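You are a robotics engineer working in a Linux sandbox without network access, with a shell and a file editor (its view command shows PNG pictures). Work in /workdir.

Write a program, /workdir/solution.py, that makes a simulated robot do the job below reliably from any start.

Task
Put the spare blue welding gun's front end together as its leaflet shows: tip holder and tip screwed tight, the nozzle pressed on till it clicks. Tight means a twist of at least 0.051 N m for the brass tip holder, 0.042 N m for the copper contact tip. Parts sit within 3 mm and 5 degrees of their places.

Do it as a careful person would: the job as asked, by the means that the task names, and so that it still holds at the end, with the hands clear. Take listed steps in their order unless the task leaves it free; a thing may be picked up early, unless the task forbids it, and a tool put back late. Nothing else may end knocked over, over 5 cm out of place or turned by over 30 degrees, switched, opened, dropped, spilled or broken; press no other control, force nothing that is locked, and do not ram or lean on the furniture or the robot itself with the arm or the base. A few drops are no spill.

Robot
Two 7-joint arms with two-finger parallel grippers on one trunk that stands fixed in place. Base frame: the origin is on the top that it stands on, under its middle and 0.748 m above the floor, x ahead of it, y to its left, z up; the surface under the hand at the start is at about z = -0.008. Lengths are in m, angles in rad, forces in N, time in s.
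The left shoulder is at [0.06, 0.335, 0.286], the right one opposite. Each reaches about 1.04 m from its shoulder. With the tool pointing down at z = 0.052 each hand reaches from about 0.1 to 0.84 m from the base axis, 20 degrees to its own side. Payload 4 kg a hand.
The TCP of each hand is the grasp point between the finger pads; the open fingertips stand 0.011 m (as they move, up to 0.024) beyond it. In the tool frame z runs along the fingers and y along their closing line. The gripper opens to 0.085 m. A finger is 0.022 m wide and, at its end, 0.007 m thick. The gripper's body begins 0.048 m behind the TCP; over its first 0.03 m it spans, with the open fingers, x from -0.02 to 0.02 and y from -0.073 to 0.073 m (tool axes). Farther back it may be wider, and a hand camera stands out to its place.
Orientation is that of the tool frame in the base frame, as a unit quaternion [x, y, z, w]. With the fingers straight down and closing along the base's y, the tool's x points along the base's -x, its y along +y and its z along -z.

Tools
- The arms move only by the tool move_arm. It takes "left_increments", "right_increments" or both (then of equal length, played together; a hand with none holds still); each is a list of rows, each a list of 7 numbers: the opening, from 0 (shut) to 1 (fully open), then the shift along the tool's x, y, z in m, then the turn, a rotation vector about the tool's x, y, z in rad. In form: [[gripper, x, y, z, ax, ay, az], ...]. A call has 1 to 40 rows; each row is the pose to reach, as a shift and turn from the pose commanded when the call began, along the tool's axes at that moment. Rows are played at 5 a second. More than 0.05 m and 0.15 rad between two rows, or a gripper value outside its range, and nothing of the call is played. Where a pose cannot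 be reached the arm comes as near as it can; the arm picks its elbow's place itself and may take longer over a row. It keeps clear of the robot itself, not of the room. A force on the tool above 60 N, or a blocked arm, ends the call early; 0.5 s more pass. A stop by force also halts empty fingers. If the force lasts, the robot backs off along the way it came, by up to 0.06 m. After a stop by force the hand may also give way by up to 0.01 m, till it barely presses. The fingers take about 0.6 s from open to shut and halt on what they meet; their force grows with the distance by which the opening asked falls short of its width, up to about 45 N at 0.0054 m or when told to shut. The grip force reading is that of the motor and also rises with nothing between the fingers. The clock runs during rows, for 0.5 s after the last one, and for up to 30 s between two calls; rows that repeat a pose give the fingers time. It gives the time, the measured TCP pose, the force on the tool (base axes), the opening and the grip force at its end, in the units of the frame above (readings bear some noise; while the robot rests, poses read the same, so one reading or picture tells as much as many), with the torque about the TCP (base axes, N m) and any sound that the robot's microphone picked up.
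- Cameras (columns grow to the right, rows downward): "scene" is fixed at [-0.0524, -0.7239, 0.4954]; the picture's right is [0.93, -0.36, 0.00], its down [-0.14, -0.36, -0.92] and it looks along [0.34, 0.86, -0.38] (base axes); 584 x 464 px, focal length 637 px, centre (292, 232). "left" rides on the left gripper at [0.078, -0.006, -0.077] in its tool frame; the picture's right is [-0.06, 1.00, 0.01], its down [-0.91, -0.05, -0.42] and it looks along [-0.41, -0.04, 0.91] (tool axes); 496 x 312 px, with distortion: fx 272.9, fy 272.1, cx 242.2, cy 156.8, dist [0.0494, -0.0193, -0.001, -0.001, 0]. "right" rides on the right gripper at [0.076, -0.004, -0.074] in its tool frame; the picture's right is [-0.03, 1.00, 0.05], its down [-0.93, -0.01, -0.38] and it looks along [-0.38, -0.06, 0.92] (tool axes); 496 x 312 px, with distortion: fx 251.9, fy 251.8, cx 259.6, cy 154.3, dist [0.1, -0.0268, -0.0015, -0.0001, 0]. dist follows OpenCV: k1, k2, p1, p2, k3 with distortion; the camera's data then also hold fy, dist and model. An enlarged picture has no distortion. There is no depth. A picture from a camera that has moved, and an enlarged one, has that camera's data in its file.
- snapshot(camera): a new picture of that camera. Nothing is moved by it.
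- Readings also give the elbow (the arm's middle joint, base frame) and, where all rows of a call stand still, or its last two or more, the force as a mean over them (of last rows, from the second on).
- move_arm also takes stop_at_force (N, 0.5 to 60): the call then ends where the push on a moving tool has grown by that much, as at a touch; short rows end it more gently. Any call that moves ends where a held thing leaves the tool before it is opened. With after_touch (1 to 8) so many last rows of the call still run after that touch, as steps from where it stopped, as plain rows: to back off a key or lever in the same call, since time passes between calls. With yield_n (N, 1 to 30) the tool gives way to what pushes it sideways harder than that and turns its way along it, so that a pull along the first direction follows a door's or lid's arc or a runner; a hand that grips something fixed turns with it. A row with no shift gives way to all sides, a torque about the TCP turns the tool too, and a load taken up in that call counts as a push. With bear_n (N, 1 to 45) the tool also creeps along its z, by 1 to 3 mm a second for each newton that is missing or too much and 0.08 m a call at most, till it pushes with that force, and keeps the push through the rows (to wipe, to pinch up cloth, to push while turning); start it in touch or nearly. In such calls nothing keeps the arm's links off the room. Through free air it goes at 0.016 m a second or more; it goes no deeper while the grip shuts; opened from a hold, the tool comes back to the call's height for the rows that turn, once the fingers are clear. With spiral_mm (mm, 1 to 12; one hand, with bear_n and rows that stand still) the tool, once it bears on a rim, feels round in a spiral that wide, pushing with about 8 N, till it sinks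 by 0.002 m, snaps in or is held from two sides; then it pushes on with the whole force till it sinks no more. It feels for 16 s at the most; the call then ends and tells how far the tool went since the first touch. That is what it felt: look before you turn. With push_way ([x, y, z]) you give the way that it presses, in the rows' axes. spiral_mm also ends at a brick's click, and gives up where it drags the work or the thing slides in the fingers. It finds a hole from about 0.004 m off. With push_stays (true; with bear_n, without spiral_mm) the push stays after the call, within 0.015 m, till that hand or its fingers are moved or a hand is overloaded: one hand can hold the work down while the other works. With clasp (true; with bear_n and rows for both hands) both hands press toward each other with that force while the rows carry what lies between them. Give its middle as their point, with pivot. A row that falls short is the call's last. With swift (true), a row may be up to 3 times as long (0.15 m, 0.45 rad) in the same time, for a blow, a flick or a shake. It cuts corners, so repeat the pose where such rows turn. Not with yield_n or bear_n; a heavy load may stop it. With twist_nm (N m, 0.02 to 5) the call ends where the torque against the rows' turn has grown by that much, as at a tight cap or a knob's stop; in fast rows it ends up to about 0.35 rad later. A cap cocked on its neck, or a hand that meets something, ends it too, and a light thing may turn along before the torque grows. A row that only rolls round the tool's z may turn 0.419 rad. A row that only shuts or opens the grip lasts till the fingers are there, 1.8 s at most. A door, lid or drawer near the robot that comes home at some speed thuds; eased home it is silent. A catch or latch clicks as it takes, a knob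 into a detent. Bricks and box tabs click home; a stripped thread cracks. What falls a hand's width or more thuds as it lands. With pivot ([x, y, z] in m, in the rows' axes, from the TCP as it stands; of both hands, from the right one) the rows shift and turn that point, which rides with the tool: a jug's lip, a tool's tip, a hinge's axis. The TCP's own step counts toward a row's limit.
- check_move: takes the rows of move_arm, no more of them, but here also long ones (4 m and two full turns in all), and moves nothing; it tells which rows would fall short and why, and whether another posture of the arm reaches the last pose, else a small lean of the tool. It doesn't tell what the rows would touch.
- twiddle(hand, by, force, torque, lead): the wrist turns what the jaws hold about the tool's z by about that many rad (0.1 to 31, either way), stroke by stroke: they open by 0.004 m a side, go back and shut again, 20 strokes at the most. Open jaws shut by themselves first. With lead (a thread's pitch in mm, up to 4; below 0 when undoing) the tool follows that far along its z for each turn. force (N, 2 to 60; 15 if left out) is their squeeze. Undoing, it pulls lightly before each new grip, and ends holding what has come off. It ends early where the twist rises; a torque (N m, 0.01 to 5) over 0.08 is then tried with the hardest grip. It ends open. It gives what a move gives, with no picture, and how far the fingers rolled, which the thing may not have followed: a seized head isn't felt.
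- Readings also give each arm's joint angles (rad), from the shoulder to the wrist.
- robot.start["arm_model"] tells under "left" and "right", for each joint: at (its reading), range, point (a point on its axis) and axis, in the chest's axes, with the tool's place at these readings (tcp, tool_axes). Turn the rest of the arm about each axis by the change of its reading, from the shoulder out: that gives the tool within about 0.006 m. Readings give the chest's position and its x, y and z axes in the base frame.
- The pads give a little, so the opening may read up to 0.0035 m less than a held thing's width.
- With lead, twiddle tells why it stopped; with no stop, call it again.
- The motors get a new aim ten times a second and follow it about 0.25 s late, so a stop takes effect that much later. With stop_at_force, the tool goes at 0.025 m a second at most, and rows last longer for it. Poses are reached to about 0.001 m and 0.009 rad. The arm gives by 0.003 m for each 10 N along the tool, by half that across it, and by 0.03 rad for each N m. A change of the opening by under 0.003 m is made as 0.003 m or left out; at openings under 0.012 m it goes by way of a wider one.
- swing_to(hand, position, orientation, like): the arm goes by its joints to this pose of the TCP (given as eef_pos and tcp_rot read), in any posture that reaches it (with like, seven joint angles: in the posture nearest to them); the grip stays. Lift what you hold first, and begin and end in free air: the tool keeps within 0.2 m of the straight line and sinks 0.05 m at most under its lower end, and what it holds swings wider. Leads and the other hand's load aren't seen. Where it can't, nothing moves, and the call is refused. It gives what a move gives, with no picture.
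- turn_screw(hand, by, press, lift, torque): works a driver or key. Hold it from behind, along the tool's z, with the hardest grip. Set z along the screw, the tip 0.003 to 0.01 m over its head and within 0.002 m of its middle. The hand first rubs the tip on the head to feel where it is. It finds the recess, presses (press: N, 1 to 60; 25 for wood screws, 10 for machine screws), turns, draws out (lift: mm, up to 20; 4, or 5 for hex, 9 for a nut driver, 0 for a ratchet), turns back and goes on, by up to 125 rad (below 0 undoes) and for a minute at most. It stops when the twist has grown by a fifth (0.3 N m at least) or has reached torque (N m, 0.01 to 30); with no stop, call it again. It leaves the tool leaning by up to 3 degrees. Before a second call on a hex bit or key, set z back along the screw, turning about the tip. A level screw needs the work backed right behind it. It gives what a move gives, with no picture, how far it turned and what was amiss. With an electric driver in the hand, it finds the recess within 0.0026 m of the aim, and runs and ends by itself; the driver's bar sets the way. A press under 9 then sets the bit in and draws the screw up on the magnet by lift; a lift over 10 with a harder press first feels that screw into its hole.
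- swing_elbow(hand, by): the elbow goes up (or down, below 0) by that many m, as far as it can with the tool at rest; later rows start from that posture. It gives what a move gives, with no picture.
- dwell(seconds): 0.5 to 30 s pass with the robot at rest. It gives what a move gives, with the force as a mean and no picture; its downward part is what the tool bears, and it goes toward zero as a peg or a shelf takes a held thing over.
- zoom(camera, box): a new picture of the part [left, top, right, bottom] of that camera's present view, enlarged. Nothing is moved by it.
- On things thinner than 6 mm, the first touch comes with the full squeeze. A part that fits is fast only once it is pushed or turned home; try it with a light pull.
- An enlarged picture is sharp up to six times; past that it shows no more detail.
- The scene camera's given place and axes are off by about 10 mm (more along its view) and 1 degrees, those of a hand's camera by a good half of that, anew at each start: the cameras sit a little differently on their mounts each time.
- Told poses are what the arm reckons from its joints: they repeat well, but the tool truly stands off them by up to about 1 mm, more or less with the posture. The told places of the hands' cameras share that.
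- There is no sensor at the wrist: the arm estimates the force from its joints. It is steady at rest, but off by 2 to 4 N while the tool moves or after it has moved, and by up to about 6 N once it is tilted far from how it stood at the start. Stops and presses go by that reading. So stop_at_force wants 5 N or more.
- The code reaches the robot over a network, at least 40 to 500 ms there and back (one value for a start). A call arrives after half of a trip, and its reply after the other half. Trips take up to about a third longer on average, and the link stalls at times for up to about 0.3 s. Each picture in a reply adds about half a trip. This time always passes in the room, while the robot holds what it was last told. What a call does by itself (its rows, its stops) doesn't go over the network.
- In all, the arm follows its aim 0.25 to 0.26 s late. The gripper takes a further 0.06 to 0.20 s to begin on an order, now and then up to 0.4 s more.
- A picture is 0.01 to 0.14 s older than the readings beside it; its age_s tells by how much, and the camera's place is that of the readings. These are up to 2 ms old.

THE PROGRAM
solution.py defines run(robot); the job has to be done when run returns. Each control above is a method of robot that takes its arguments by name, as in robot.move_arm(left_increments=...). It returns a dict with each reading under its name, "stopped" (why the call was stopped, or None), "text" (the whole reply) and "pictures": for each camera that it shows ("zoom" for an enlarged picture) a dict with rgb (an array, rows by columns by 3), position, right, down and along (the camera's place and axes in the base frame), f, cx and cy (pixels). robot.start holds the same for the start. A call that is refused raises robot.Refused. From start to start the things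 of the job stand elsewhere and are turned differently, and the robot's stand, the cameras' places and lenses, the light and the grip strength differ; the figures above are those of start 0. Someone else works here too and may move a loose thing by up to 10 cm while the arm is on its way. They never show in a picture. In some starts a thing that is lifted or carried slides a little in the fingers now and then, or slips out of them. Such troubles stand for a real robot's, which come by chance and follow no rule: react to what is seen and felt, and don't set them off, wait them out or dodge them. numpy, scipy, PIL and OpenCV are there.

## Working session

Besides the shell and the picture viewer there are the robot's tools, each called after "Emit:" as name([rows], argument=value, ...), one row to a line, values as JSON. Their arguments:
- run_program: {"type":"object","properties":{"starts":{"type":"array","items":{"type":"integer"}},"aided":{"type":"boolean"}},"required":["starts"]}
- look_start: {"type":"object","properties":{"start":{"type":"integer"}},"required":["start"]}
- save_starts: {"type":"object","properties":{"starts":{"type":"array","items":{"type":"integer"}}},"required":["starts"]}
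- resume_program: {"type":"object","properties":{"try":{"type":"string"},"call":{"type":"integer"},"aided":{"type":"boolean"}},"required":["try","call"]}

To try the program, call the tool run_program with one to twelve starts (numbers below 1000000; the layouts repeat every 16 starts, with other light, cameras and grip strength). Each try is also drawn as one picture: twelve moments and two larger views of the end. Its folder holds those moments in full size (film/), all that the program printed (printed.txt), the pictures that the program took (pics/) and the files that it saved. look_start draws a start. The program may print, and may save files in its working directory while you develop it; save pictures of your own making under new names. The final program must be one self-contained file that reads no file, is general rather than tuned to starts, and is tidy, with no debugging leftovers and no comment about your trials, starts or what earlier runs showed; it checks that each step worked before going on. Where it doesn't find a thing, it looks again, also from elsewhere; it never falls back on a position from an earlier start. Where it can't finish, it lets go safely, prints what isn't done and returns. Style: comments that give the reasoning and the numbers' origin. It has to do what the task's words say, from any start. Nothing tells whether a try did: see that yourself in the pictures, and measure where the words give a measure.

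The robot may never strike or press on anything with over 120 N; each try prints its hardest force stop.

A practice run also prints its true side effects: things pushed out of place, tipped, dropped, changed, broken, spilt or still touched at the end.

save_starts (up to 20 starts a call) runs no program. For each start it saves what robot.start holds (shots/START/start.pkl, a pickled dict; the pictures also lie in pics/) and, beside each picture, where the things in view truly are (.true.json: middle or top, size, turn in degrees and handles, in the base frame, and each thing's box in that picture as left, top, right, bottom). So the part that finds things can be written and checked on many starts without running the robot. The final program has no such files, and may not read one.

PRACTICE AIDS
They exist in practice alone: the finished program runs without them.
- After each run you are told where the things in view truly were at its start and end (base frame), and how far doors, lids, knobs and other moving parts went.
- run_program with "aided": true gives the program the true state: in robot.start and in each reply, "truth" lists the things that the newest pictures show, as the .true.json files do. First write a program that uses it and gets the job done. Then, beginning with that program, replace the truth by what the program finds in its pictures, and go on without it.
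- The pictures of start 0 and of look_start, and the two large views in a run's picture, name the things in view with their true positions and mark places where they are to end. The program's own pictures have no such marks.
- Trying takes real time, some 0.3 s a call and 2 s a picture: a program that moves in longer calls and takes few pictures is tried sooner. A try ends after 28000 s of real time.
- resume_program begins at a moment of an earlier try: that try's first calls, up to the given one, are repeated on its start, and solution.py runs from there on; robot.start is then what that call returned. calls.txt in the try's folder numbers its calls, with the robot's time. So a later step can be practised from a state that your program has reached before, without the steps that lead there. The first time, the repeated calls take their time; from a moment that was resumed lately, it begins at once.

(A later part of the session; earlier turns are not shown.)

```bash
cd /workdir && cat src/p6_survey.py
```

```text
# ---------------------------------------------------------------- surveying the bench

def edge_cloud(views, level):
    """Points in space on the edges that all views agree on, found by trying level after level."""
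    def texture(view):
        image = np.log(view.rgb.astype(np.float32) + 20)
        return cv2.GaussianBlur(image, (0, 0), 1.0) - cv2.GaussianBlur(image, (0, 0), 3.0)

    first, textures = views[0], [texture(view) for view in views]
    gx, gy = first.slopes
    strength = np.sqrt((gx * gx + gy * gy).sum(2))
    ridge = (strength >= cv2.dilate(strength, np.ones((1, 3)))) | (strength >= cv2.dilate(strength, np.ones((3, 1))))
    # A faint edge near a strong one, such as a thing's shadow, would be given that one's height.
    edge = ridge & (strength > 6) & (strength > 0.7 * cv2.dilate(strength, np.ones((5, 5))))
    edge &= strength > 0.35 * cv2.dilate(strength, np.ones((21, 21)))
    # Even steps in 1 / distance are even steps in the picture; these are a third of a pixel.
    nearness = 1 / (first.position[2] - level + 0.012), 1 / 0.22
    heights = first.position[2] - 1 / np.arange(*nearness, 1 / (3 * first.f * np.linalg.norm(views[1].position - first.position)))
    corners = (grid([0, 1], [0, 1]) * first.size).astype(np.float32)
    energy = cv2.blur(np.abs(textures[0]).sum(2), (7, 7))[edge]
    misfits = []
    for height in heights:
        total = 0
        for view, other in zip(views[1:], textures[1:]):
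            warp = cv2.getPerspectiveTransform(view.project(first.on_level(corners, height)).astype(np.float32), corners)
            total = total + cv2.absdiff(cv2.warpPerspective(other, warp, tuple(first.size)), textures[0])
        misfits.append(cv2.blur(cv2.transform(total, np.ones((1, 3))), (7, 7))[edge] / (energy * (len(views) - 1)))
    misfits = np.array(misfits)
    best, least = misfits.argmin(0), misfits.min(0)
    rival = np.where(np.abs(np.arange(len(heights))[:, None] - best) > 8, misfits, np.inf).min(0)
    # A tall thing stands against another background in each view, so its edges match less well.
    leeway = np.where(heights[best] > level + TALL / 2, 1.25, 1.0)
    sure = (least < 0.6 * leeway) & (least < 0.65 * leeway * rival)
    points = first.on_level(np.argwhere(edge)[:, ::-1], heights[best])
    # Chance matches come alone; a true edge has company within a few pixels and steps.
    marks = np.c_[np.argwhere(edge), best][sure]
    points = points[sure][cKDTree(marks).query_ball_point(marks, 4.5, return_length=True) >= 6]
    points = points[points[:, 2] > level + 4 * MM]
    cell = np.where(points[:, 2:] > level + 0.07, 12 * MM, 3 * MM)
    return points[np.unique(np.round(points / cell) * cell, axis=0, return_index=True)[1]]


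def find_board(views, bench):
    """The square board that the picture's edges suit best, and the share of its rim that is on edges."""
    height, half = bench.level + BOARD_HEIGHT * bench.scale, np.full(2, BOARD_SIDE * bench.scale / 2)
    middle = views[0].on_level(views[0].size / 2, height)
    step, options = half[0] / 50, []
    steps = span(0.21, step)
    for azimuth in np.radians(np.arange(0, 90, 1.5)):
        frame = turn(UP * azimuth)
        places = (middle + grid(steps, steps, [0]) @ frame.T).reshape(len(steps), len(steps), 3)
        along = views[0].agreement(views[0].project(places), views[0].normals(middle, frame[:, 0]), 1.5)
        sides = [np.roll(cv2.blur(np.maximum(sign * along, 0), size), shift, axis)
                 for sign, size, axis in ((1, (1, 101), 1), (-1, (101, 1), 0)) for shift in (-50, 50)]
        # Roots, so that four faint sides beat two glaring ones.
        score = np.sqrt(np.maximum(sides, 0)).mean(0)[50:-50, 50:-50]
        options.append((score.max(), Slab(places[50:-50, 50:-50].reshape(-1, 3)[score.argmax()], azimuth, half)))
    return max(options, key=lambda option: option[0])[1].fitted(views)


def lying_axes(solid, azimuths):
    """The axes of a solid on its side: it tips till its middle is lowest."""
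    rise = min(span(0.25, 0.005), key=solid.middle_height)
    return heading(azimuths) * np.sqrt(1 - rise ** 2) + UP * rise


def busy_pixels(view):
    """Every other pixel that has edges of several directions round it; bare wood and straight rims have none."""
    field = view.edge_field(0.5)
    strength = np.linalg.norm(field, axis=2, keepdims=True)
    blur = 7 * MM * view.pixels_per_metre(view.on_level(view.size / 2, 0))
    near = cv2.GaussianBlur(np.dstack([strength, field]) * strength, (0, 0), blur)
    uv = grid(np.arange(8, view.size[0] - 8, 2), np.arange(8, view.size[1] - 8, 2))
    return uv[sample(near[..., 0] - np.hypot(near[..., 1], near[..., 2]), uv) > 0.015]


def likeness(part, view):
    """Two maps: how well each pixel's colour suits the part (0 to 1), and how much it counts. Glare tells nothing."""
    low, high = np.array(part.colour).T
    excess = np.maximum(np.maximum(low - view.tints, view.tints - high), 0) / [0.2, 0.07, 0.08]
    suits = np.exp(-(excess ** 2).sum(2) / 2)
    glare = (view.rgb.max(2) > 215) | (view.tints[..., 0] > 1.1)
    return np.dstack([suits, np.maximum(suits, ~glare)]).astype(np.float32)


def colour_share(colours, uv):
    """The share of these pixel places (the last axis but one) that have the colour, by the maps of likeness."""
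    suits, counts = np.moveaxis(sample(colours, uv).mean(-2), -1, 0)
    return suits / np.maximum(counts, 0.5)


def stands_out(solid, view, colours, pose):
    """The share of the part's colour on a solid at this pose, and by how much that is more than just beside it."""
    uv = view.project(skin(solid, pose))
    outward = heading(np.arange(24) * np.pi / 12)[:, :2]
    beside = uv[(uv @ outward.T).argmax(0)] + outward * 3 * MM * view.pixels_per_metre(pose.foot)
    share = colour_share(colours, view.project(solid.wall(pose)))
    return share, max(share - colour_share(colours, beside), 0)


def rim_score(solid, view, pose):
    """How well a solid's rims lie on edges. Its flanks are left out: they don't show a slide along them."""
    points, tangents = solid.placed_outline(pose, view.position)
    points, tangents = (a[np.abs(tangents @ pose.axis) < 0.5] for a in (points, tangents))
    blur = 0.15 * MM * view.pixels_per_metre(pose.foot)
    return view.agreement(view.project(points), view.normals(points, tangents), blur).mean()


def inner_edges(solid, view, pose):
    """How well the rims that lie inside the solid's silhouette are seen; 1 where there are hardly any."""
    points, tangents = solid.placed_outline(pose, view.position)
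    uv, pixels = view.project(points), view.pixels_per_metre(pose.foot)
    sides = ConvexHull(uv).equations
    inner = (uv @ sides[:, :2].T + sides[:, 2]).max(1) < -1.5 * MM * pixels
    seen = view.agreement(uv, view.normals(points, tangents), 0.3 * MM * pixels)
    return seen[inner].mean() if inner.mean() > 0.2 else 1.0


def passes_for(part, view, pose):
    """Whether the thing at this pose in an enlarged view has the part's outline, colour and finish."""
    solid, points = part.solid, part.solid.wall(pose)
    outline = outline_scores(solid, view, pose.foot[None], pose.axis, 0.3 * MM)[0]
    uv = view.project(solid.crown(pose) if part.ceramic else points)
    colour = colour_share(likeness(part, view), uv)
    note('confirm', part.name, 0, outline, colour, inner_edges(solid, view, pose), pose.at(solid.height / 2), pose.axis, truth_gap(part, pose))
    lightness = sample(view.tints[..., 0], uv)
    # Any disc or slot of the right size has a tube's silhouette, but not its rims and its bore.
    rimmed = not len(solid.bore) or min(inner_edges(solid, view, pose), rim_score(solid, view, pose)) > 0.23
    if part.ceramic:
        # Its lit side is evenly white, where steel of the same size has glints and dark streaks.
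        return rimmed and outline > 0.33 and colour > 0.7 and np.ptp(np.percentile(lightness, [15, 85])) < 0.2
    if part.coiled:
        # Its slanting ends blur its rims, and any grey block has its colour; the coils on its near side give it away.
        tangents = unit(np.cross(pose.axis, points - pose.foot))
        facing = np.cross(tangents, pose.axis) @ unit(view.position - pose.foot)
        coils = view.agreement(uv, view.normals(points, tangents), 0.6 * MM * view.pixels_per_metre(pose.foot))
        coils = coils[facing > facing.max() - 0.5].mean()
        return ((rimmed or abs(pose.axis[2]) < 0.3) and outline > 0.28 and colour > 0.6 and coils * colour > 0.3
                and np.median(lightness) < part.colour[0][1])
    return rimmed and outline > 0.33 and colour > 0.45


def sightings(part, views, bench):
    """Poses in which these views may show the part, standing or lying, each with a score, the best first."""
    solid, first, found = part.solid, views[0], []
    colours = [likeness(part, view) for view in views]
    uv = busy_pixels(first)
    uv = uv[sample(cv2.blur(colours[0][..., 0], (21, 21)), uv) > 0.1]
    floors = bench.level + np.array([0, PLATE_HEIGHT, BOARD_HEIGHT]) * bench.scale
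    lying = lying_axes(solid, np.radians(np.arange(0, 180 if part.reversible else 360, 12)))
    standing = np.array([UP] if part.reversible or part.sunk else [UP, -UP])
    for axes, sunk in ((standing, part.sunk), (lying, 0)) if len(uv) else ():
        heights = floors + solid.middle_height(axes[0, 2]) - sunk
        middles, scores = first.on_level(uv, heights.mean()), []
        for axis in axes:
            feet = middles - axis * solid.height / 2
            walls = first.project(feet[:, None] + solid.wall(Pose(np.zeros(3), axis))[::5])
            scores.append((outline_scores(solid, first, feet, axis, 0.9 * MM) + 0.1) * colour_share(colours[0], walls))
        scores = np.array(scores)
        # One view can't tell on which floor a thing is, nor a flat ring from a tall one; all four can.
        for index in peaks(middles, scores.max(0), 6 * MM, 12):
            near = np.vstack([first.on_level(uv[index] + grid(span(3, 0.75), span(3, 0.75)), z) for z in heights])
            turned = axes if axes is standing else turn(UP * span(0.14, 0.07)[:, None]) @ axes[scores[:, index].argmax()]
            pose, score = best_pose(solid, views, near, turned, 0.4 * MM)
            share, contrast = np.mean([stands_out(solid, *seen, pose) for seen in zip(views, colours)], 0)
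            found.append(((score + 0.2 * contrast) * share, pose))
    return sorted(found, key=lambda sighting: -sighting[0])


def refine(solid, views, pose, shifts, tilt):
    """Search round a pose, coarsely and then finely. Gives the best pose and its score.

    A body on a flat floor either stands or lies, so another slant has to fit clearly better to be believed.
    """
    def resting(axis, reach, step):
        if abs(pose.axis[2]) > 0.7:
            return [UP * np.sign(pose.axis[2])]
        # A ring about as long as it is wide has much the same silhouette when it lies crosswise.
        turns = [0, np.pi / 2] if solid.height < 2.3 * solid.radius else [0]
        return lying_axes(solid, azimuth_of(axis) + grid(turns, span(reach, step / 2)).sum(1))

    options = []
    for axes_round, merit in ((resting, 1.15), (axes_near, 1.0))[:2 if tilt else 1]:
        rough, _ = best_pose(solid, views, pose.at(solid.height / 2) + shifts, axes_round(pose.axis, tilt, 0.15), 0.6 * MM)
        near = rough.at(solid.height / 2) + grid(span(1.2, 0.4), span(1.2, 0.4), span(2.4, 0.6)) * MM
        fine, score = best_pose(solid, views, near, axes_round(rough.axis, 0.1, 0.05), 0.2 * MM)
        options.append((merit * score, fine, score))
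    return max(options, key=lambda option: option[0])[1:]


def scan(arms, spot, azimuth=0.0, afresh=False):
    """Look down on a spot and enter the clutter, the board and the missing parts there on the bench.

    afresh: something has moved, so what was known of the parts in view no longer counts.
    """
    bench = arms.bench
    views = look_down(arms, spot * [1, 1, 0] + UP * bench.level, 0.135, azimuth)
    if not views:
        return
    bench.take_in(views, replaced=TALL if afresh else TALL / 2)
    if bench.board is None or afresh:
        board, support = find_board(views, bench)
        if support * views[0].shows(board.rim()[0]).mean() > 0.52:
            bench.board = board
            bench.fit_pegs(views, 20 * MM, 0.8 * MM)
    hand = arms.at_work[0]
    for part, pose in list(bench.places.items()):
        if afresh and in_all(views, pose.foot, 25):
            del bench.places[part]
            confirm(part, [pose], views, hand, bench)
    # The spring has no colour of its own and passes for any ring, so it gets what the others leave.
    for part in sorted(bench.loose, key=lambda part: part.coiled):
        poses = [] if part in bench.places else [pose for score, pose in sightings(part, views, bench) if score > 0.13]
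        middles = np.reshape([pose.at(part.solid.height / 2) for pose in poses], (-1, 3))
        ranks = [-np.inf if bench.taken(middle) or bench.doubts(part, middle) else -k for k, middle in enumerate(middles)]
        for index in peaks(middles, ranks, 10 * MM, 4):
            there = np.flatnonzero(np.linalg.norm((middles - middles[index])[:, :2], axis=1) < 10 * MM)
            if confirm(part, [poses[k] for k in there[:3]], views, hand, bench):
                break


def confirm(part, poses, views, hand, bench):
    """Enlarge a place where a part may be in one of these poses, and enter it if it bears the closer look."""
    solid = part.solid
    middle = poses[0].at(solid.height / 2)
    close = hand.look(middle, 30 * MM + solid.height / 3)
    sight = frame_round(unit(middle - close.position)).T * MM
    if part.coiled:
        # From afar, the glints on its coils hide which way it lies.
        lying = lying_axes(solid, np.arange(48) * np.pi / 24)
        poses = [*poses, best_pose(solid, [close], middle + grid(span(3, 0.75), span(3, 0.75), [0]) @ sight, lying, 0.4 * MM)[0]]
    shifts = grid(span(2, 1), span(2, 1), span(6, 2)) @ sight
    pose, _ = max((refine(solid, [close, close, *views[1:]], pose, shifts, 0.45) for pose in poses), key=lambda fit: fit[1])
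    if passes_for(part, close, pose) and part.floor(pose) > bench.level - 7 * MM:
        bench.places[part] = pose
    return part in bench.places
```

```bash
cd /workdir && cat src/p3_hand.py
```

```text
# ---------------------------------------------------------------- the hands
FULL_OPENING = 85 * MM
WRIST = 0.31    # from the TCP back to the joint that bends the wrist


def fingertip(width):
    """How far the fingertips stand beyond the TCP: they swing on 57 mm links, 24 mm out at the most."""
    return 24.2 * MM - 57.2 * MM + np.sqrt((57.2 * MM) ** 2 - (width / 2 - 5.75 * MM) ** 2)


def pad_outline(width):
    """The pads' straight edges that face the hand's camera, in the tool frame.

    The corners (mm from the inner face and from the fingertip) were measured in enlarged pictures:
    the grey flank's four sides, then the rubber's end and its far side.
    """
    flank = [(11.7, 1.53, -38.1), (11.44, 1.58, -3.8), (11.44, 6.64, -3.8), (11.7, 6.59, -38.1)]
    edges = [(flank[k - 1], flank[k], 24 if k % 2 else 12) for k in range(4)]
    edges += [((11.42, 0.02, -0.56), (-10.44, 0.02, -0.72), 16), ((-10.42, 0.02, -4), (-10.16, -0.03, -38.2), 24)]
    points = np.vstack([a + np.linspace(0.12, 0.88, n)[:, None] * np.subtract(b, a) for a, b, n in edges])
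    points = points * MM + [0, width / 2, fingertip(width)]
    tangents = np.vstack([np.tile(unit(np.subtract(b, a)), (n, 1)) for a, b, n in edges])
    return np.vstack([points, points * [1, -1, 1]]), np.vstack([tangents, tangents * [1, -1, 1]])


def told_camera(picture):
    left, _, right = np.linalg.svd(np.c_[picture['right'], picture['down'], picture['along']])
    return np.array(picture['position']), left @ right


class Link:
    """The robot, its latest readings, and the sounds that it has picked up."""

    def __init__(self, robot):
        self.robot, self.readings, self.sounds = robot, robot.start, ''

    def call(self, control, **arguments):
        try:
            self.readings = getattr(self.robot, control)(**arguments)
        except self.robot.Refused as refusal:
            raise Trouble(f'{control} was refused: {refusal}') from None
        self.sounds += str(self.readings.get('heard') or '')
        return self.readings


class Hand:
    """One arm with its gripper and camera."""

    def __init__(self, link, name):
        self.link, self.name = link, name
        start = link.robot.start
        model, chest = start['arm_model'][name], np.array(start['chest axes'])
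        self.rest, self.limits = np.array(model['at']), np.array(model['range'])
        self.joint_points = start['chest position'] + np.array(model['point']) @ chest
        self.joint_axes = unit(np.array(model['axis']) @ chest)
        self.rest_pose = (start['chest position'] + np.array(model['tcp']) @ chest,
                          (np.array(model['tool_axes']) @ chest).T)
        self.shoulder, self.denied = self.joint_points[1], []    # denied: poses that the arm failed to get to
        self.opening, self.aim, self.load, self.grey = self.width, self.pose, None, np.ones(3)
        self.lens = start['pictures'].get(name) or link.robot.snapshot(camera=name)['pictures'][name]
        position, rotation = self.pose
        eye, axes = told_camera(self.lens)
        self.told_mount = self.mount = ((eye - position) @ rotation, rotation.T @ axes)

    def reading(self, key):
        return np.array(self.link.readings[f'{self.name}_{key}'], float)

    @property
    def pose(self):
        return self.reading('eef_pos'), Rotation.from_quat(self.reading('tcp_rot')).as_matrix()

    @property
    def width(self):
        return float(self.reading('width'))

    # -- kinematics

    def forward(self, joints):
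        """The TCP's pose at these joint angles, and each joint's point and axis."""
        rotation, shift, points, axes = np.eye(3), np.zeros(3), [], []
        turns = turn(self.joint_axes * (joints - self.rest)[:, None])
        for point, axis, joint_turn in zip(self.joint_points, self.joint_axes, turns):
            points.append(rotation @ point + shift)
            axes.append(rotation @ axis)
            shift = shift + rotation @ (point - joint_turn @ point)
            rotation = rotation @ joint_turn
        return rotation @ self.rest_pose[0] + shift, rotation @ self.rest_pose[1], np.array(points), np.array(axes)

    def posture(self, position, rotation, margin=0.08, near=None):
        """Joint angles for a pose with the elbow straight up, or None where a joint nears its limit.

        Always taking this posture keeps the elbow off the bench, and makes the arm's own error,
        which changes with the posture, the same when it looks at a place and when it works there.
        near: the angles that the arm comes from. The last joint then stops short of its limit and
        leaves the tool a little rolled; driven on against that limit, the arm would drop its elbow.
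        """
        joints = near
        if near is None:
            wrist = position - WRIST * rotation[:, 2] - self.shoulder
            joints = np.array([azimuth_of(wrist) * self.joint_axes[0, 2], 0.4, 0, 1.7, 0, 1.0, 0])
            _, now, _, axes = self.forward(joints)
            joints[6] = np.arctan2(np.cross(now[:, 0], rotation[:, 0]) @ axes[6], now[:, 0] @ rotation[:, 0])
        for _ in range(30):
            place, now, points, axes = self.forward(joints)
            error = np.r_[position - place, 0.3 * turn_vector(rotation @ now.T)]
            if np.abs(error).max() < 0.2 * MM:
                if near is not None:
                    joints = np.r_[joints[:6], np.clip(joints[6], *0.98 * self.limits[6])]
                joints = (joints + np.pi) % (2 * np.pi) - np.pi
                inside = (joints > self.limits[:, 0] + margin) & (joints < self.limits[:, 1] - margin)
                return joints if inside.all() else None
            rates = np.r_[np.cross(axes, place - points).T, 0.3 * axes.T]
            rates[:, 2] = 0
            step = rates.T @ np.linalg.solve(rates @ rates.T + 1e-4 * np.eye(6), error)
            joints = joints + step / max(1, 2 * np.abs(step).max())
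        return None

    def boxes(self, width, between=0.0):
        """The hand's bulk in the tool frame, one box a row: x and y limits, front z, and the room wished.

        From the fingertips back: pads, their backing, inner links, knuckles, outer links, palm, the
        gripper's base, the box opposite the camera, the camera and the wrist (mm, from pictures).
        Every box runs back to the wrist joint, so it also covers the way in along the fingers.
        between is the width that stays free between the pads as they close.
        """
        half, inner, (x, y, z) = width / 2 / MM, between / 2 / MM, self.mount[0] / MM
        fingers = [(-11, 11, *sorted((side * inner, side * (half + thick))), front, wish)
                   for thick, front, wish in ((7, 24.2, 3), (13, 18, 4)) for side in (-1, 1)]
        even = [(20, half + 22, -6, 8), (14, half + 32, -14, 10), (20, half + 42, -27, 12), (21, 73, -42, 12),
                (40, 40, -96, 15)]
        odd = [(-54, 0, -35, 35, -78, 15), (0, x + 24, y - 20, y + 20, z + 3, 15), (-50, 80, -50, 50, -130, 20)]
        return np.array(fingers + [(-a, a, -b, b, front, wish) for a, b, front, wish in even] + odd) * MM

    # -- motion

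    def rows_to(self, position, rotation, step, hold):
        here, axes = self.aim
        change = np.r_[(position - here) @ axes, turn_vector(axes.T @ rotation)]
        count = max(1, np.linalg.norm(change[:3]) / step, np.linalg.norm(change[3:]) / 0.13)
        count = min(int(np.ceil(count)), 40 - hold)
        grip = float(np.clip(self.opening / FULL_OPENING, 0, 1))
        return [[grip, *(change * min(k / count, 1)).tolist()] for k in range(1, count + hold + 1)]

    def move(self, position=None, rotation=None, opening=None, step=25 * MM, hold=1, **options):
        """Go in a straight line. Rows count from the commanded pose, so that is what is kept track of."""
        position = self.aim[0] if position is None else np.array(position, float)
        rotation = self.aim[1] if rotation is None else rotation
        if opening is not None:
            self.opening = opening
        rows = self.rows_to(position, rotation, step, hold)
        reply = self.link.call('move_arm', **{f'{self.name}_increments': rows}, **options)
        strayed = np.linalg.norm(self.pose[0] - position) > 5 * MM
        self.aim = self.pose if reply['stopped'] or strayed or 'bear_n' in options else (position, rotation)
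        self.check_load()
        return reply

    def stages(self, first, last):
        """Postures that lead from the first to the last, so near each other that the tool goes almost straight.

        A plain swing would bulge far ahead, toward the wall; these are drawn back to where its ends are.
        """
        def front(joints):
            place, axes = self.forward(joints)[:2]
            return place[0] + max(-WRIST * axes[0, 2], 0)

        stages = np.linspace(first, last, int(np.abs(last - first)[:6].max() / 0.75) + 2)
        # Nearer than 0.45 m the hand would not get past its own shoulder.
        limit = max(front(first), front(last), 0.45)
        for joints in stages[1:-1]:
            place, axes = self.forward(joints)[:2]
            drawn = self.posture(place - AHEAD * max(front(joints) - limit, 0), axes, 0.0, joints)
            if drawn is not None and np.abs(drawn - joints).max() < 1.2:
                joints[:] = drawn
        return stages

    def swing(self, goal):
        """Go by the joints to these angles."""
        for joints in self.stages(self.reading('joint angles'), goal)[1:]:
            place, axes = self.forward(joints)[:2]
            reply = self.link.call('swing_to', hand=self.name, position=place.tolist(), like=joints.tolist(),
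                                   orientation=Rotation.from_matrix(axes).as_quat().tolist())
            self.aim = self.pose if reply['stopped'] else (place, axes)
            self.check_load()
            if np.linalg.norm(self.pose[0] - place) > 10 * MM:
                raise Trouble('the arm was stopped on its way')

    def check_load(self):
        if self.load and self.width < self.opening + 1.2 * MM:
            self.load = None
            raise Lost('it slipped out of the fingers', self.pose[0])

    # -- camera

    def camera_at(self, position, rotation):
        return position + rotation @ self.mount[0], rotation @ self.mount[1]

    def stand_off(self, target, rotation, distance, row=-0.2):
        """The TCP position from which the camera sees target, a little off its axis, away from the fingers."""
        eye, axes = self.camera_at(np.zeros(3), rotation)
        return target - eye - distance * axes @ unit(np.array([0, row, 1.0]))

    def look(self, target, reach, fingers=True):
        """A picture that shows at least reach (m) all round target, as far as the lens allows.

        Without fingers it is cut off where they begin.
        """
        eye, axes = self.camera_at(*self.pose)
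        seen, size = (target - eye) @ axes, np.array(self.lens['rgb'].shape[1::-1], float)
        half = size / 2 * np.clip(2 * reach * self.lens['f'] / seen[2] / size[1], 1 / 6, 1)
        middle = np.array([self.lens['cx'], self.lens['cy']]) + self.lens['f'] * seen[:2] / seen[2]
        middle = np.clip(middle, half, size - half)
        box = [*(middle - half).tolist(), *(middle + half).tolist()]
        picture = self.link.robot.zoom(camera=self.name, box=box)['pictures']['zoom']
        eye, axes = told_camera(picture)
        rotation = axes @ self.told_mount[1].T
        position = eye - rotation @ self.told_mount[0]
        view = View(picture, *self.camera_at(position, rotation), self.grey)
        if not fingers:
            view.cut(view.project(position + pad_outline(self.width)[0] @ rotation.T)[:, 1].min() - 0.025 * view.f)
        return view

    def calibrate(self):
        """Find the camera's true seat, and its colour cast, from its view of the grey finger pads.

        The told seat is off by a centimetre or two, but the parts have under a millimetre of play.
        Tells whether the pads' outline was found.
        """
        views = {}
        for width, reach in ((20 * MM, 30 * MM), (50 * MM, 34 * MM), (FULL_OPENING, 50 * MM)):
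            self.move(opening=width, hold=5)
            views[self.look(self.pose[0] + self.pose[1] @ [0.005, 0, 0.005], reach)] = self.width
        mount, support = fit_mount(views, self.told_mount)
        if support > 0.7:
            view, width = next(iter(views.items()))
            self.mount = view.position, view.rotation = mount
            flanks = grid([11 * MM], np.array([-1, 1]) * (width / 2 + 4 * MM), np.arange(-8, 18) * MM)
            self.grey = np.median(sample(view.rgb.astype(np.float32), view.project(flanks[view.shows(flanks)])), 0)
        return support > 0.7


def fit_mount(views, told):
    """The camera's pose in the tool frame that lays the pads' outline on these views (view: opening)."""
    eye, axes = told
    for shifts, blur in ((grid(span(30, 1.5), span(24, 1), span(48, 2)), 2.5),
                         (grid(span(5, 0.5), span(1, 0.25), span(10, 0.5)), 1.0)):
        eyes, total = eye + shifts * MM, 0
        for view, width in views.items():
            view.position, view.rotation = eye, axes
            points, tangents = (a[::4] for a in pad_outline(width))
            uv = view.project(points + (eye - eyes)[:, None])
            total = total + view.agreement(uv, view.normals(points, tangents), blur).mean(1)
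        eye = eyes[total.argmax()]
    for view in views:
        view.position = eye

    def outline_of(x, view):
        points, tangents = (a @ turn(x[3:]).T for a in pad_outline(views[view]))
        return points + x[:3], tangents, lambda d: points + x[:3] + d[:3] + np.cross(d[3:], points)

    x, support = fit_edges(outline_of, views, [5 * MM] * 3 + [0.03] * 3, FINE)
    return ((eye - x[:3]) @ turn(x[3:]), turn(x[3:]).T @ axes), support
```

```bash
cd /workdir && cat dev/off.py; cat dev/vm.py; cat dev/dbg.py; cat tmp/drop.py; cat dev/lg.sh dev/chk.sh
```

```text
import glob,pickle,time,sys
for f in sorted(glob.glob('/workdir/src/p*.py')): exec(compile(open(f).read(),f,'exec'))
np.set_printoptions(suppress=True,linewidth=170,precision=4)
VERB=[False]
def note(*a):
    if VERB[0]: print('  #',*[round(float(x),4) if isinstance(x,(float,np.floating)) else x for x in a])
def load(f):
    d=pickle.load(open(f,'rb')); v=View(d,d['position'],d['rotation'],d.get('grey',np.ones(3)*50)); v.tool=d['tool']; v.width=d['width']; v.d=d; return v
def overlay(view,P=None,sc=2,gamma=0.7,col=(0,255,255),im=None):
    if im is None: im=cv2.resize((255*(view.rgb/255.)**gamma).astype('u1'),None,fx=sc,fy=sc,interpolation=cv2.INTER_CUBIC)
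    if P is not None:
        for (u,v),c in zip((view.project(P)+.5)*sc,np.broadcast_to(col,(len(P),3))):
            if 0<=u<im.shape[1] and 0<=v<im.shape[0]: im[int(v),int(u)]=c
    return im
def mosaic(ims,cols,name='tmp/a.png'):
    h=max(i.shape[0] for i in ims);w=max(i.shape[1] for i in ims)
    M=np.zeros((h*-(-len(ims)//cols),w*cols,3),'u1')
    for k,i in enumerate(ims): M[k//cols*h:k//cols*h+i.shape[0],k%cols*w:k%cols*w+i.shape[1]]=i
    cv2.imwrite(name,M[...,::-1])
def views_of(run):
    A=[load(f) for f in sorted(glob.glob(f'/workdir/runs/{run}/v*.pkl'))]
    if run.startswith('019'):
        import os
        cache=f'/workdir/runs/{run}/mounts.pkl'
        if not os.path.exists(cache):
            M={}
            for h in('left','right'):
                C=[v for v in A if v.d['who']=='calibrate' and v.d['hand']==h]; M[h]=fit_mount({v:v.width for v in C},C[0].d['told'])[0]
            pickle.dump(M,open(cache,'wb'))
        M=pickle.load(open(cache,'rb'))
        for v in A:
            e,a=v.d['mount']; Rt=v.d['rotation']@a.T; pt=v.d['position']-Rt@e; e,a=v.d['mount']=M[v.d['hand']]; v.position,v.rotation=pt+Rt@e,Rt@a
    return A
KS={0:.988,1:1.022,2:.99,3:1.06,4:.986,5:1.012,6:.982,7:1.048,8:.971,9:.972,10:.928,11:1.037,12:1.075,13:1.075,14:.98,15:1.045}
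LV={0:-8,1:-7.4,2:0,3:-7.4,4:-2.2,5:-8.6,6:-8,7:-5.4,8:-3,9:-4.4,10:-5,11:-9.3,12:0,13:-3,14:-5.3,15:-1}
def truth_gap(*a): return ''
class Fake:
    start=pickle.load(open('/workdir/shots/0/start.pkl','rb')); Refused=Exception
def state(f):
    d=pickle.load(open(f,'rb')); A=Arms(Fake); B=A.bench=Bench(Pose(d['neck'],UP),d['scale'],d['neck']+d['back']); parts=list(B.loose)
    B.places={parts[k]:Pose(*v) for k,v in d['places'].items()}; B.board=d['board'] and Slab(*d['board']); B.plate=Slab(*d['plate']); B.clutter=d['clutter']; B.seen=d['seen']*[1,1,0]; B.stack=Solid(*d['stack'],1.0)
    H={h.name:h for h in A.hands}
    for n,m in d['mounts'].items(): H[n].mount=m
    return A,parts[d['part']],Pose(*d['pose']),[H[n] for n in d['hands']],d['settled']
def scale_of(run): return pickle.load(open(f'/workdir/runs/{run}/g01.pkl','rb'))['scale']
import re
def tiles_of(run):
    A=views_of(run); ns=[int(m) for m in re.findall(r'look_down<scan v(\d+)',open(f'/workdir/runs/{run}/log.txt').read())]
    return [[A[n-1] for n in ns[i:i+4]][::-1] for i in range(0,len(ns),4)]
def confirms(run):
    n=None
    for l in open(f'/workdir/runs/{run}/log.txt'):
        m=re.search(r'confirm<scan v(\d+)',l)
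        if m: n=int(m.group(1))
        if '# confirm' in l:
            name=re.search(r'confirm ([a-z ]+) ',l).group(1); a=[np.array(x.split(),float) for x in re.findall(r'\[([^\]]*)\]',l)]
            nums=[float(x) for x in l.split(name)[1].split('[')[0].split()]
            yield name,n,nums,a[0],unit(a[1]),(np.linalg.norm(a[2]) if len(a)>2 else -1)
def hold_gap(*a): return ''
# vm.py dir cols scale n n n : montage of saved views
import sys,pickle,cv2,numpy as np,glob
d,cols,sc=sys.argv[1],int(sys.argv[2]),float(sys.argv[3]); ns=[]
if not d.startswith('runs'): d=sorted(glob.glob('/workdir/runs/'+(d if '_' in d else '*_start'+d)))[-1]
for a in sys.argv[4:]:
    ns+=list(range(int(a.split('-')[0]),int(a.split('-')[-1])+1))
ims=[]
for n in ns:
    try: v=pickle.load(open(f'{d}/v{n:03d}.pkl','rb'))
    except FileNotFoundError: continue
    im=cv2.resize((255*(v['rgb']/255.)**0.7).astype('u1'),None,fx=sc,fy=sc,interpolation=cv2.INTER_CUBIC if sc>1 else cv2.INTER_AREA)
    cv2.putText(im,f"{n} {v['hand'][0]} {v['who']}",(3,12),0,0.4,(255,255,0),1); ims.append(im)
h,w=ims[0].shape[:2]; M=np.zeros((h*-(-len(ims)//cols),w*cols,3),'u1')
for k,i in enumerate(ims): M[k//cols*h:k//cols*h+i.shape[0],k%cols*w:k%cols*w+i.shape[1]]=i[:h,:w]
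cv2.imwrite('/workdir/tmp/a.png',M[...,::-1])

# ---- dev only
import pickle, sys, time
np.set_printoptions(suppress=True,linewidth=170,precision=4)
TRUTH={}; NPIC=[0]; LOG=open('log.txt','w')
def note(*a):
    print('  #',*[round(float(x),4) if isinstance(x,(float,np.floating)) else x for x in a],file=LOG,flush=True)
_look=Hand.look
def _look2(self,target,reach,**k):
    v=_look(self,target,reach,**k); NPIC[0]+=1; v.n=NPIC[0]
    pickle.dump(dict(rgb=v.rgb,f=v.f,cx=v.centre[0]+.5,cy=v.centre[1]+.5,position=v.position,rotation=v.rotation,grey=v.grey,tool=self.pose,width=self.width,hand=self.name,told=self.told_mount,mount=self.mount,target=target,truth=dict(TRUTH),who=sys._getframe(1).f_code.co_name),open(f'v{v.n:03d}.pkl','wb'))
    return v
Hand.look=_look2
class Spy:
    def __init__(s,r): s.r=r; s.start=r.start; s.Refused=r.Refused; s.n=0; s.note(r.start)
    def note(s,o):
        for t in o.get('truth') or []:
            TRUTH[t['name'].split()[-1]]=dict(t,n=s.n); TRUTH[t['name']+str(np.round(t['centre'][:2],2))]=t
    def __getattr__(s,k):
        def f(**kw):
            s.n+=1
            try: o=getattr(s.r,k)(**kw)
            except s.r.Refused as e: print(s.n,k,'REFUSED',e,file=LOG,flush=True); raise
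            s.note(o)
            h=kw.get('hand') or kw.get('camera') or ('left' if 'left_increments' in kw else 'right')
            fr=sys._getframe(1); who=[]
            while fr and len(who)<2:
                if fr.f_code.co_name not in('call','move','swing','look','_look2'): who.append(fr.f_code.co_name)
                fr=fr.f_back
            who='<'.join(who)
            x={a:b for a,b in kw.items() if a not in('left_increments','right_increments','hand','camera','like','orientation','position','box','push_way')}
            extra={a:b for a,b in o.items() if not a.startswith(('left_','right_','chest','stopped')) and a not in('text','truth','pictures','time') and b is not None and 'joints allow' not in a}
            if 'time' in o and h in HANDS:
                H=HANDS[h]; q=H.posture(np.array(o[h+'_eef_pos']),Rotation.from_quat(o[h+'_tcp_rot']).as_matrix(),-1)
                d=9 if q is None else np.linalg.norm(H.forward(q)[2][3]-o[h+'_elbow'])
                if d>.06: extra['DRIFT']=(round(float(d),2),o[h+'_elbow'][2],o[h+'_joint angles'])
            if 'time' in o: print(s.n,o['time'],k[:5],h[0],who,x or '',[round(c*1e3,1) for c in o[h+'_eef_pos']],'F',o[h+'_force'],'w',round(o[h+'_width']*1e3,1),(o['stopped'] or '')[:75],str(extra or '')[:200],file=LOG,flush=True)
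            else: print(s.n,k,h[0],who,'v%d'%(NPIC[0]+1) if k=='zoom' else o['text'][:150],file=LOG,flush=True)
            return o
        return f

def truth_gap(part,pose):
    t=TRUTH.get(part.name.split()[-1])
    return '' if t is None else f"gap {((pose.at(part.solid.height/2)-t['centre'])*1e3).round(1)} tilt {t['tilt']}"
_run=run
def run(robot):
    t0=time.process_time()
    try: _run(Spy(robot))
    finally: print('cpu',round(time.process_time()-t0),'pics',NPIC[0])
_pg=plan_grasp; NPG=[0]
def plan_grasp(arms,part,pose,hands,settled=None):
    B=arms.bench; NPG[0]+=1; sl=lambda s: s and (s.top,s.azimuth,s.half); parts=list(B.setbacks)
    pickle.dump(dict(neck=B.neck.foot,scale=B.scale,back=B.backward,places={parts.index(p):(q.foot,q.axis) for p,q in B.places.items()},board=sl(B.board),plate=sl(B.plate),clutter=B.clutter,seen=B.seen,
        stack=(B.stack.outer,B.stack.bore),part=parts.index(part),pose=(pose.foot,pose.axis),hands=[h.name for h in hands],mounts={h.name:h.mount for h in hands},settled=settled),open(f'g{NPG[0]:02d}.pkl','wb'))
    t=time.process_time(); g=_pg(arms,part,pose,hands,settled); note('plan',NPG[0],g is not None,time.process_time()-t); return g
def hold_gap(hand):
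    part,held=hand.load; t=TRUTH.get(part.name.split()[-1])
    return '' if t is None else f"toolgap {((held.at(part.solid.height/2)-(t['centre']-hand.pose[0])@hand.pose[1])*1e3).round(1)} tilt {t['tilt']}"

HANDS={}; _hi=Hand.__init__
def _hi2(self,link,name): _hi(self,link,name); HANDS[name]=self
Hand.__init__=_hi2

# dev only: let go of some parts once while they are carried
import random
DROP={'tip holder','contact tip','nozzle'}; _cl=Hand.check_load; RNG=[None]
def _cl2(self):
    if RNG[0] is None: RNG[0]=random.Random(int(self.link.robot.start['pictures']['scene']['rgb'].sum()))
    who=[]; fr=sys._getframe(1)
    while fr: who.append(fr.f_code.co_name); fr=fr.f_back
    if self.load and self.load[0].name in DROP and self.width>self.opening+1.2*MM and ('views_round' in who or RNG[0].random()<0.35):
        DROP.discard(self.load[0].name); note('DROPPED',self.load[0].name,self.pose[0])
        g=self.opening/FULL_OPENING
        self.link.call('move_arm',**{f'{self.name}_increments':[[g+.2,0,0,0,0,0,0]]*6})
        if self.load[0].clicks and self.pose[0][2]<.14:
            self.link.call('move_arm',**{f'{self.name}_increments':[[g+.2,*(UP@self.aim[1]*.02*k),0,0,0] for k in (1,2,2,2)]}); self.aim=self.pose
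        self.link.call('move_arm',**{f'{self.name}_increments':[[g,0,0,0,0,0,0]]*6})
    _cl(self)
Hand.check_load=_cl2
#!/bin/bash
# lg.sh RUN [from to] : condensed log
grep -v "zoom\|views_round\|look_down\|travel<\|calibrate" /workdir/runs/$1*/log.txt -h | sed "s/{'stop_at_force': 10.0}/G/; s/move_ //; s/<fit//; s/<put_on_neck//; s/<drive_home//" | cut -c1-${W:-200} | sed -n "${2:-1},${3:-999}p"
#!/bin/bash
# chk.sh RUN : leaning, drift, tight routes, stops
cd /workdir
for f in runs/$1_*/log.txt; do grep -m1 -H "leant\|hardest press" $f | cut -c6-230; grep -H "TIGHT ROUTE\|REFUSED\|out of reach" $f | cut -c6-200; 
grep "DRIFT" $f | python3 -c "
import sys,re
L=[(float(re.search(r'DRIFT.: \(([\d.]+), ([\d.]+)',l).group(2)),float(re.search(r'DRIFT.: \(([\d.]+)',l).group(1)),l) for l in sys.stdin if re.search(r'DRIFT.: \(([\d.]+), ([\d.]+)',l)]
if L: print('$f'[5:17],'drifts',len(L),'max',max(x[1] for x in L),'lowest elbow',min(L)[0],' '.join(max(L,key=lambda x:x[1])[2].split()[:5]))"
done
```

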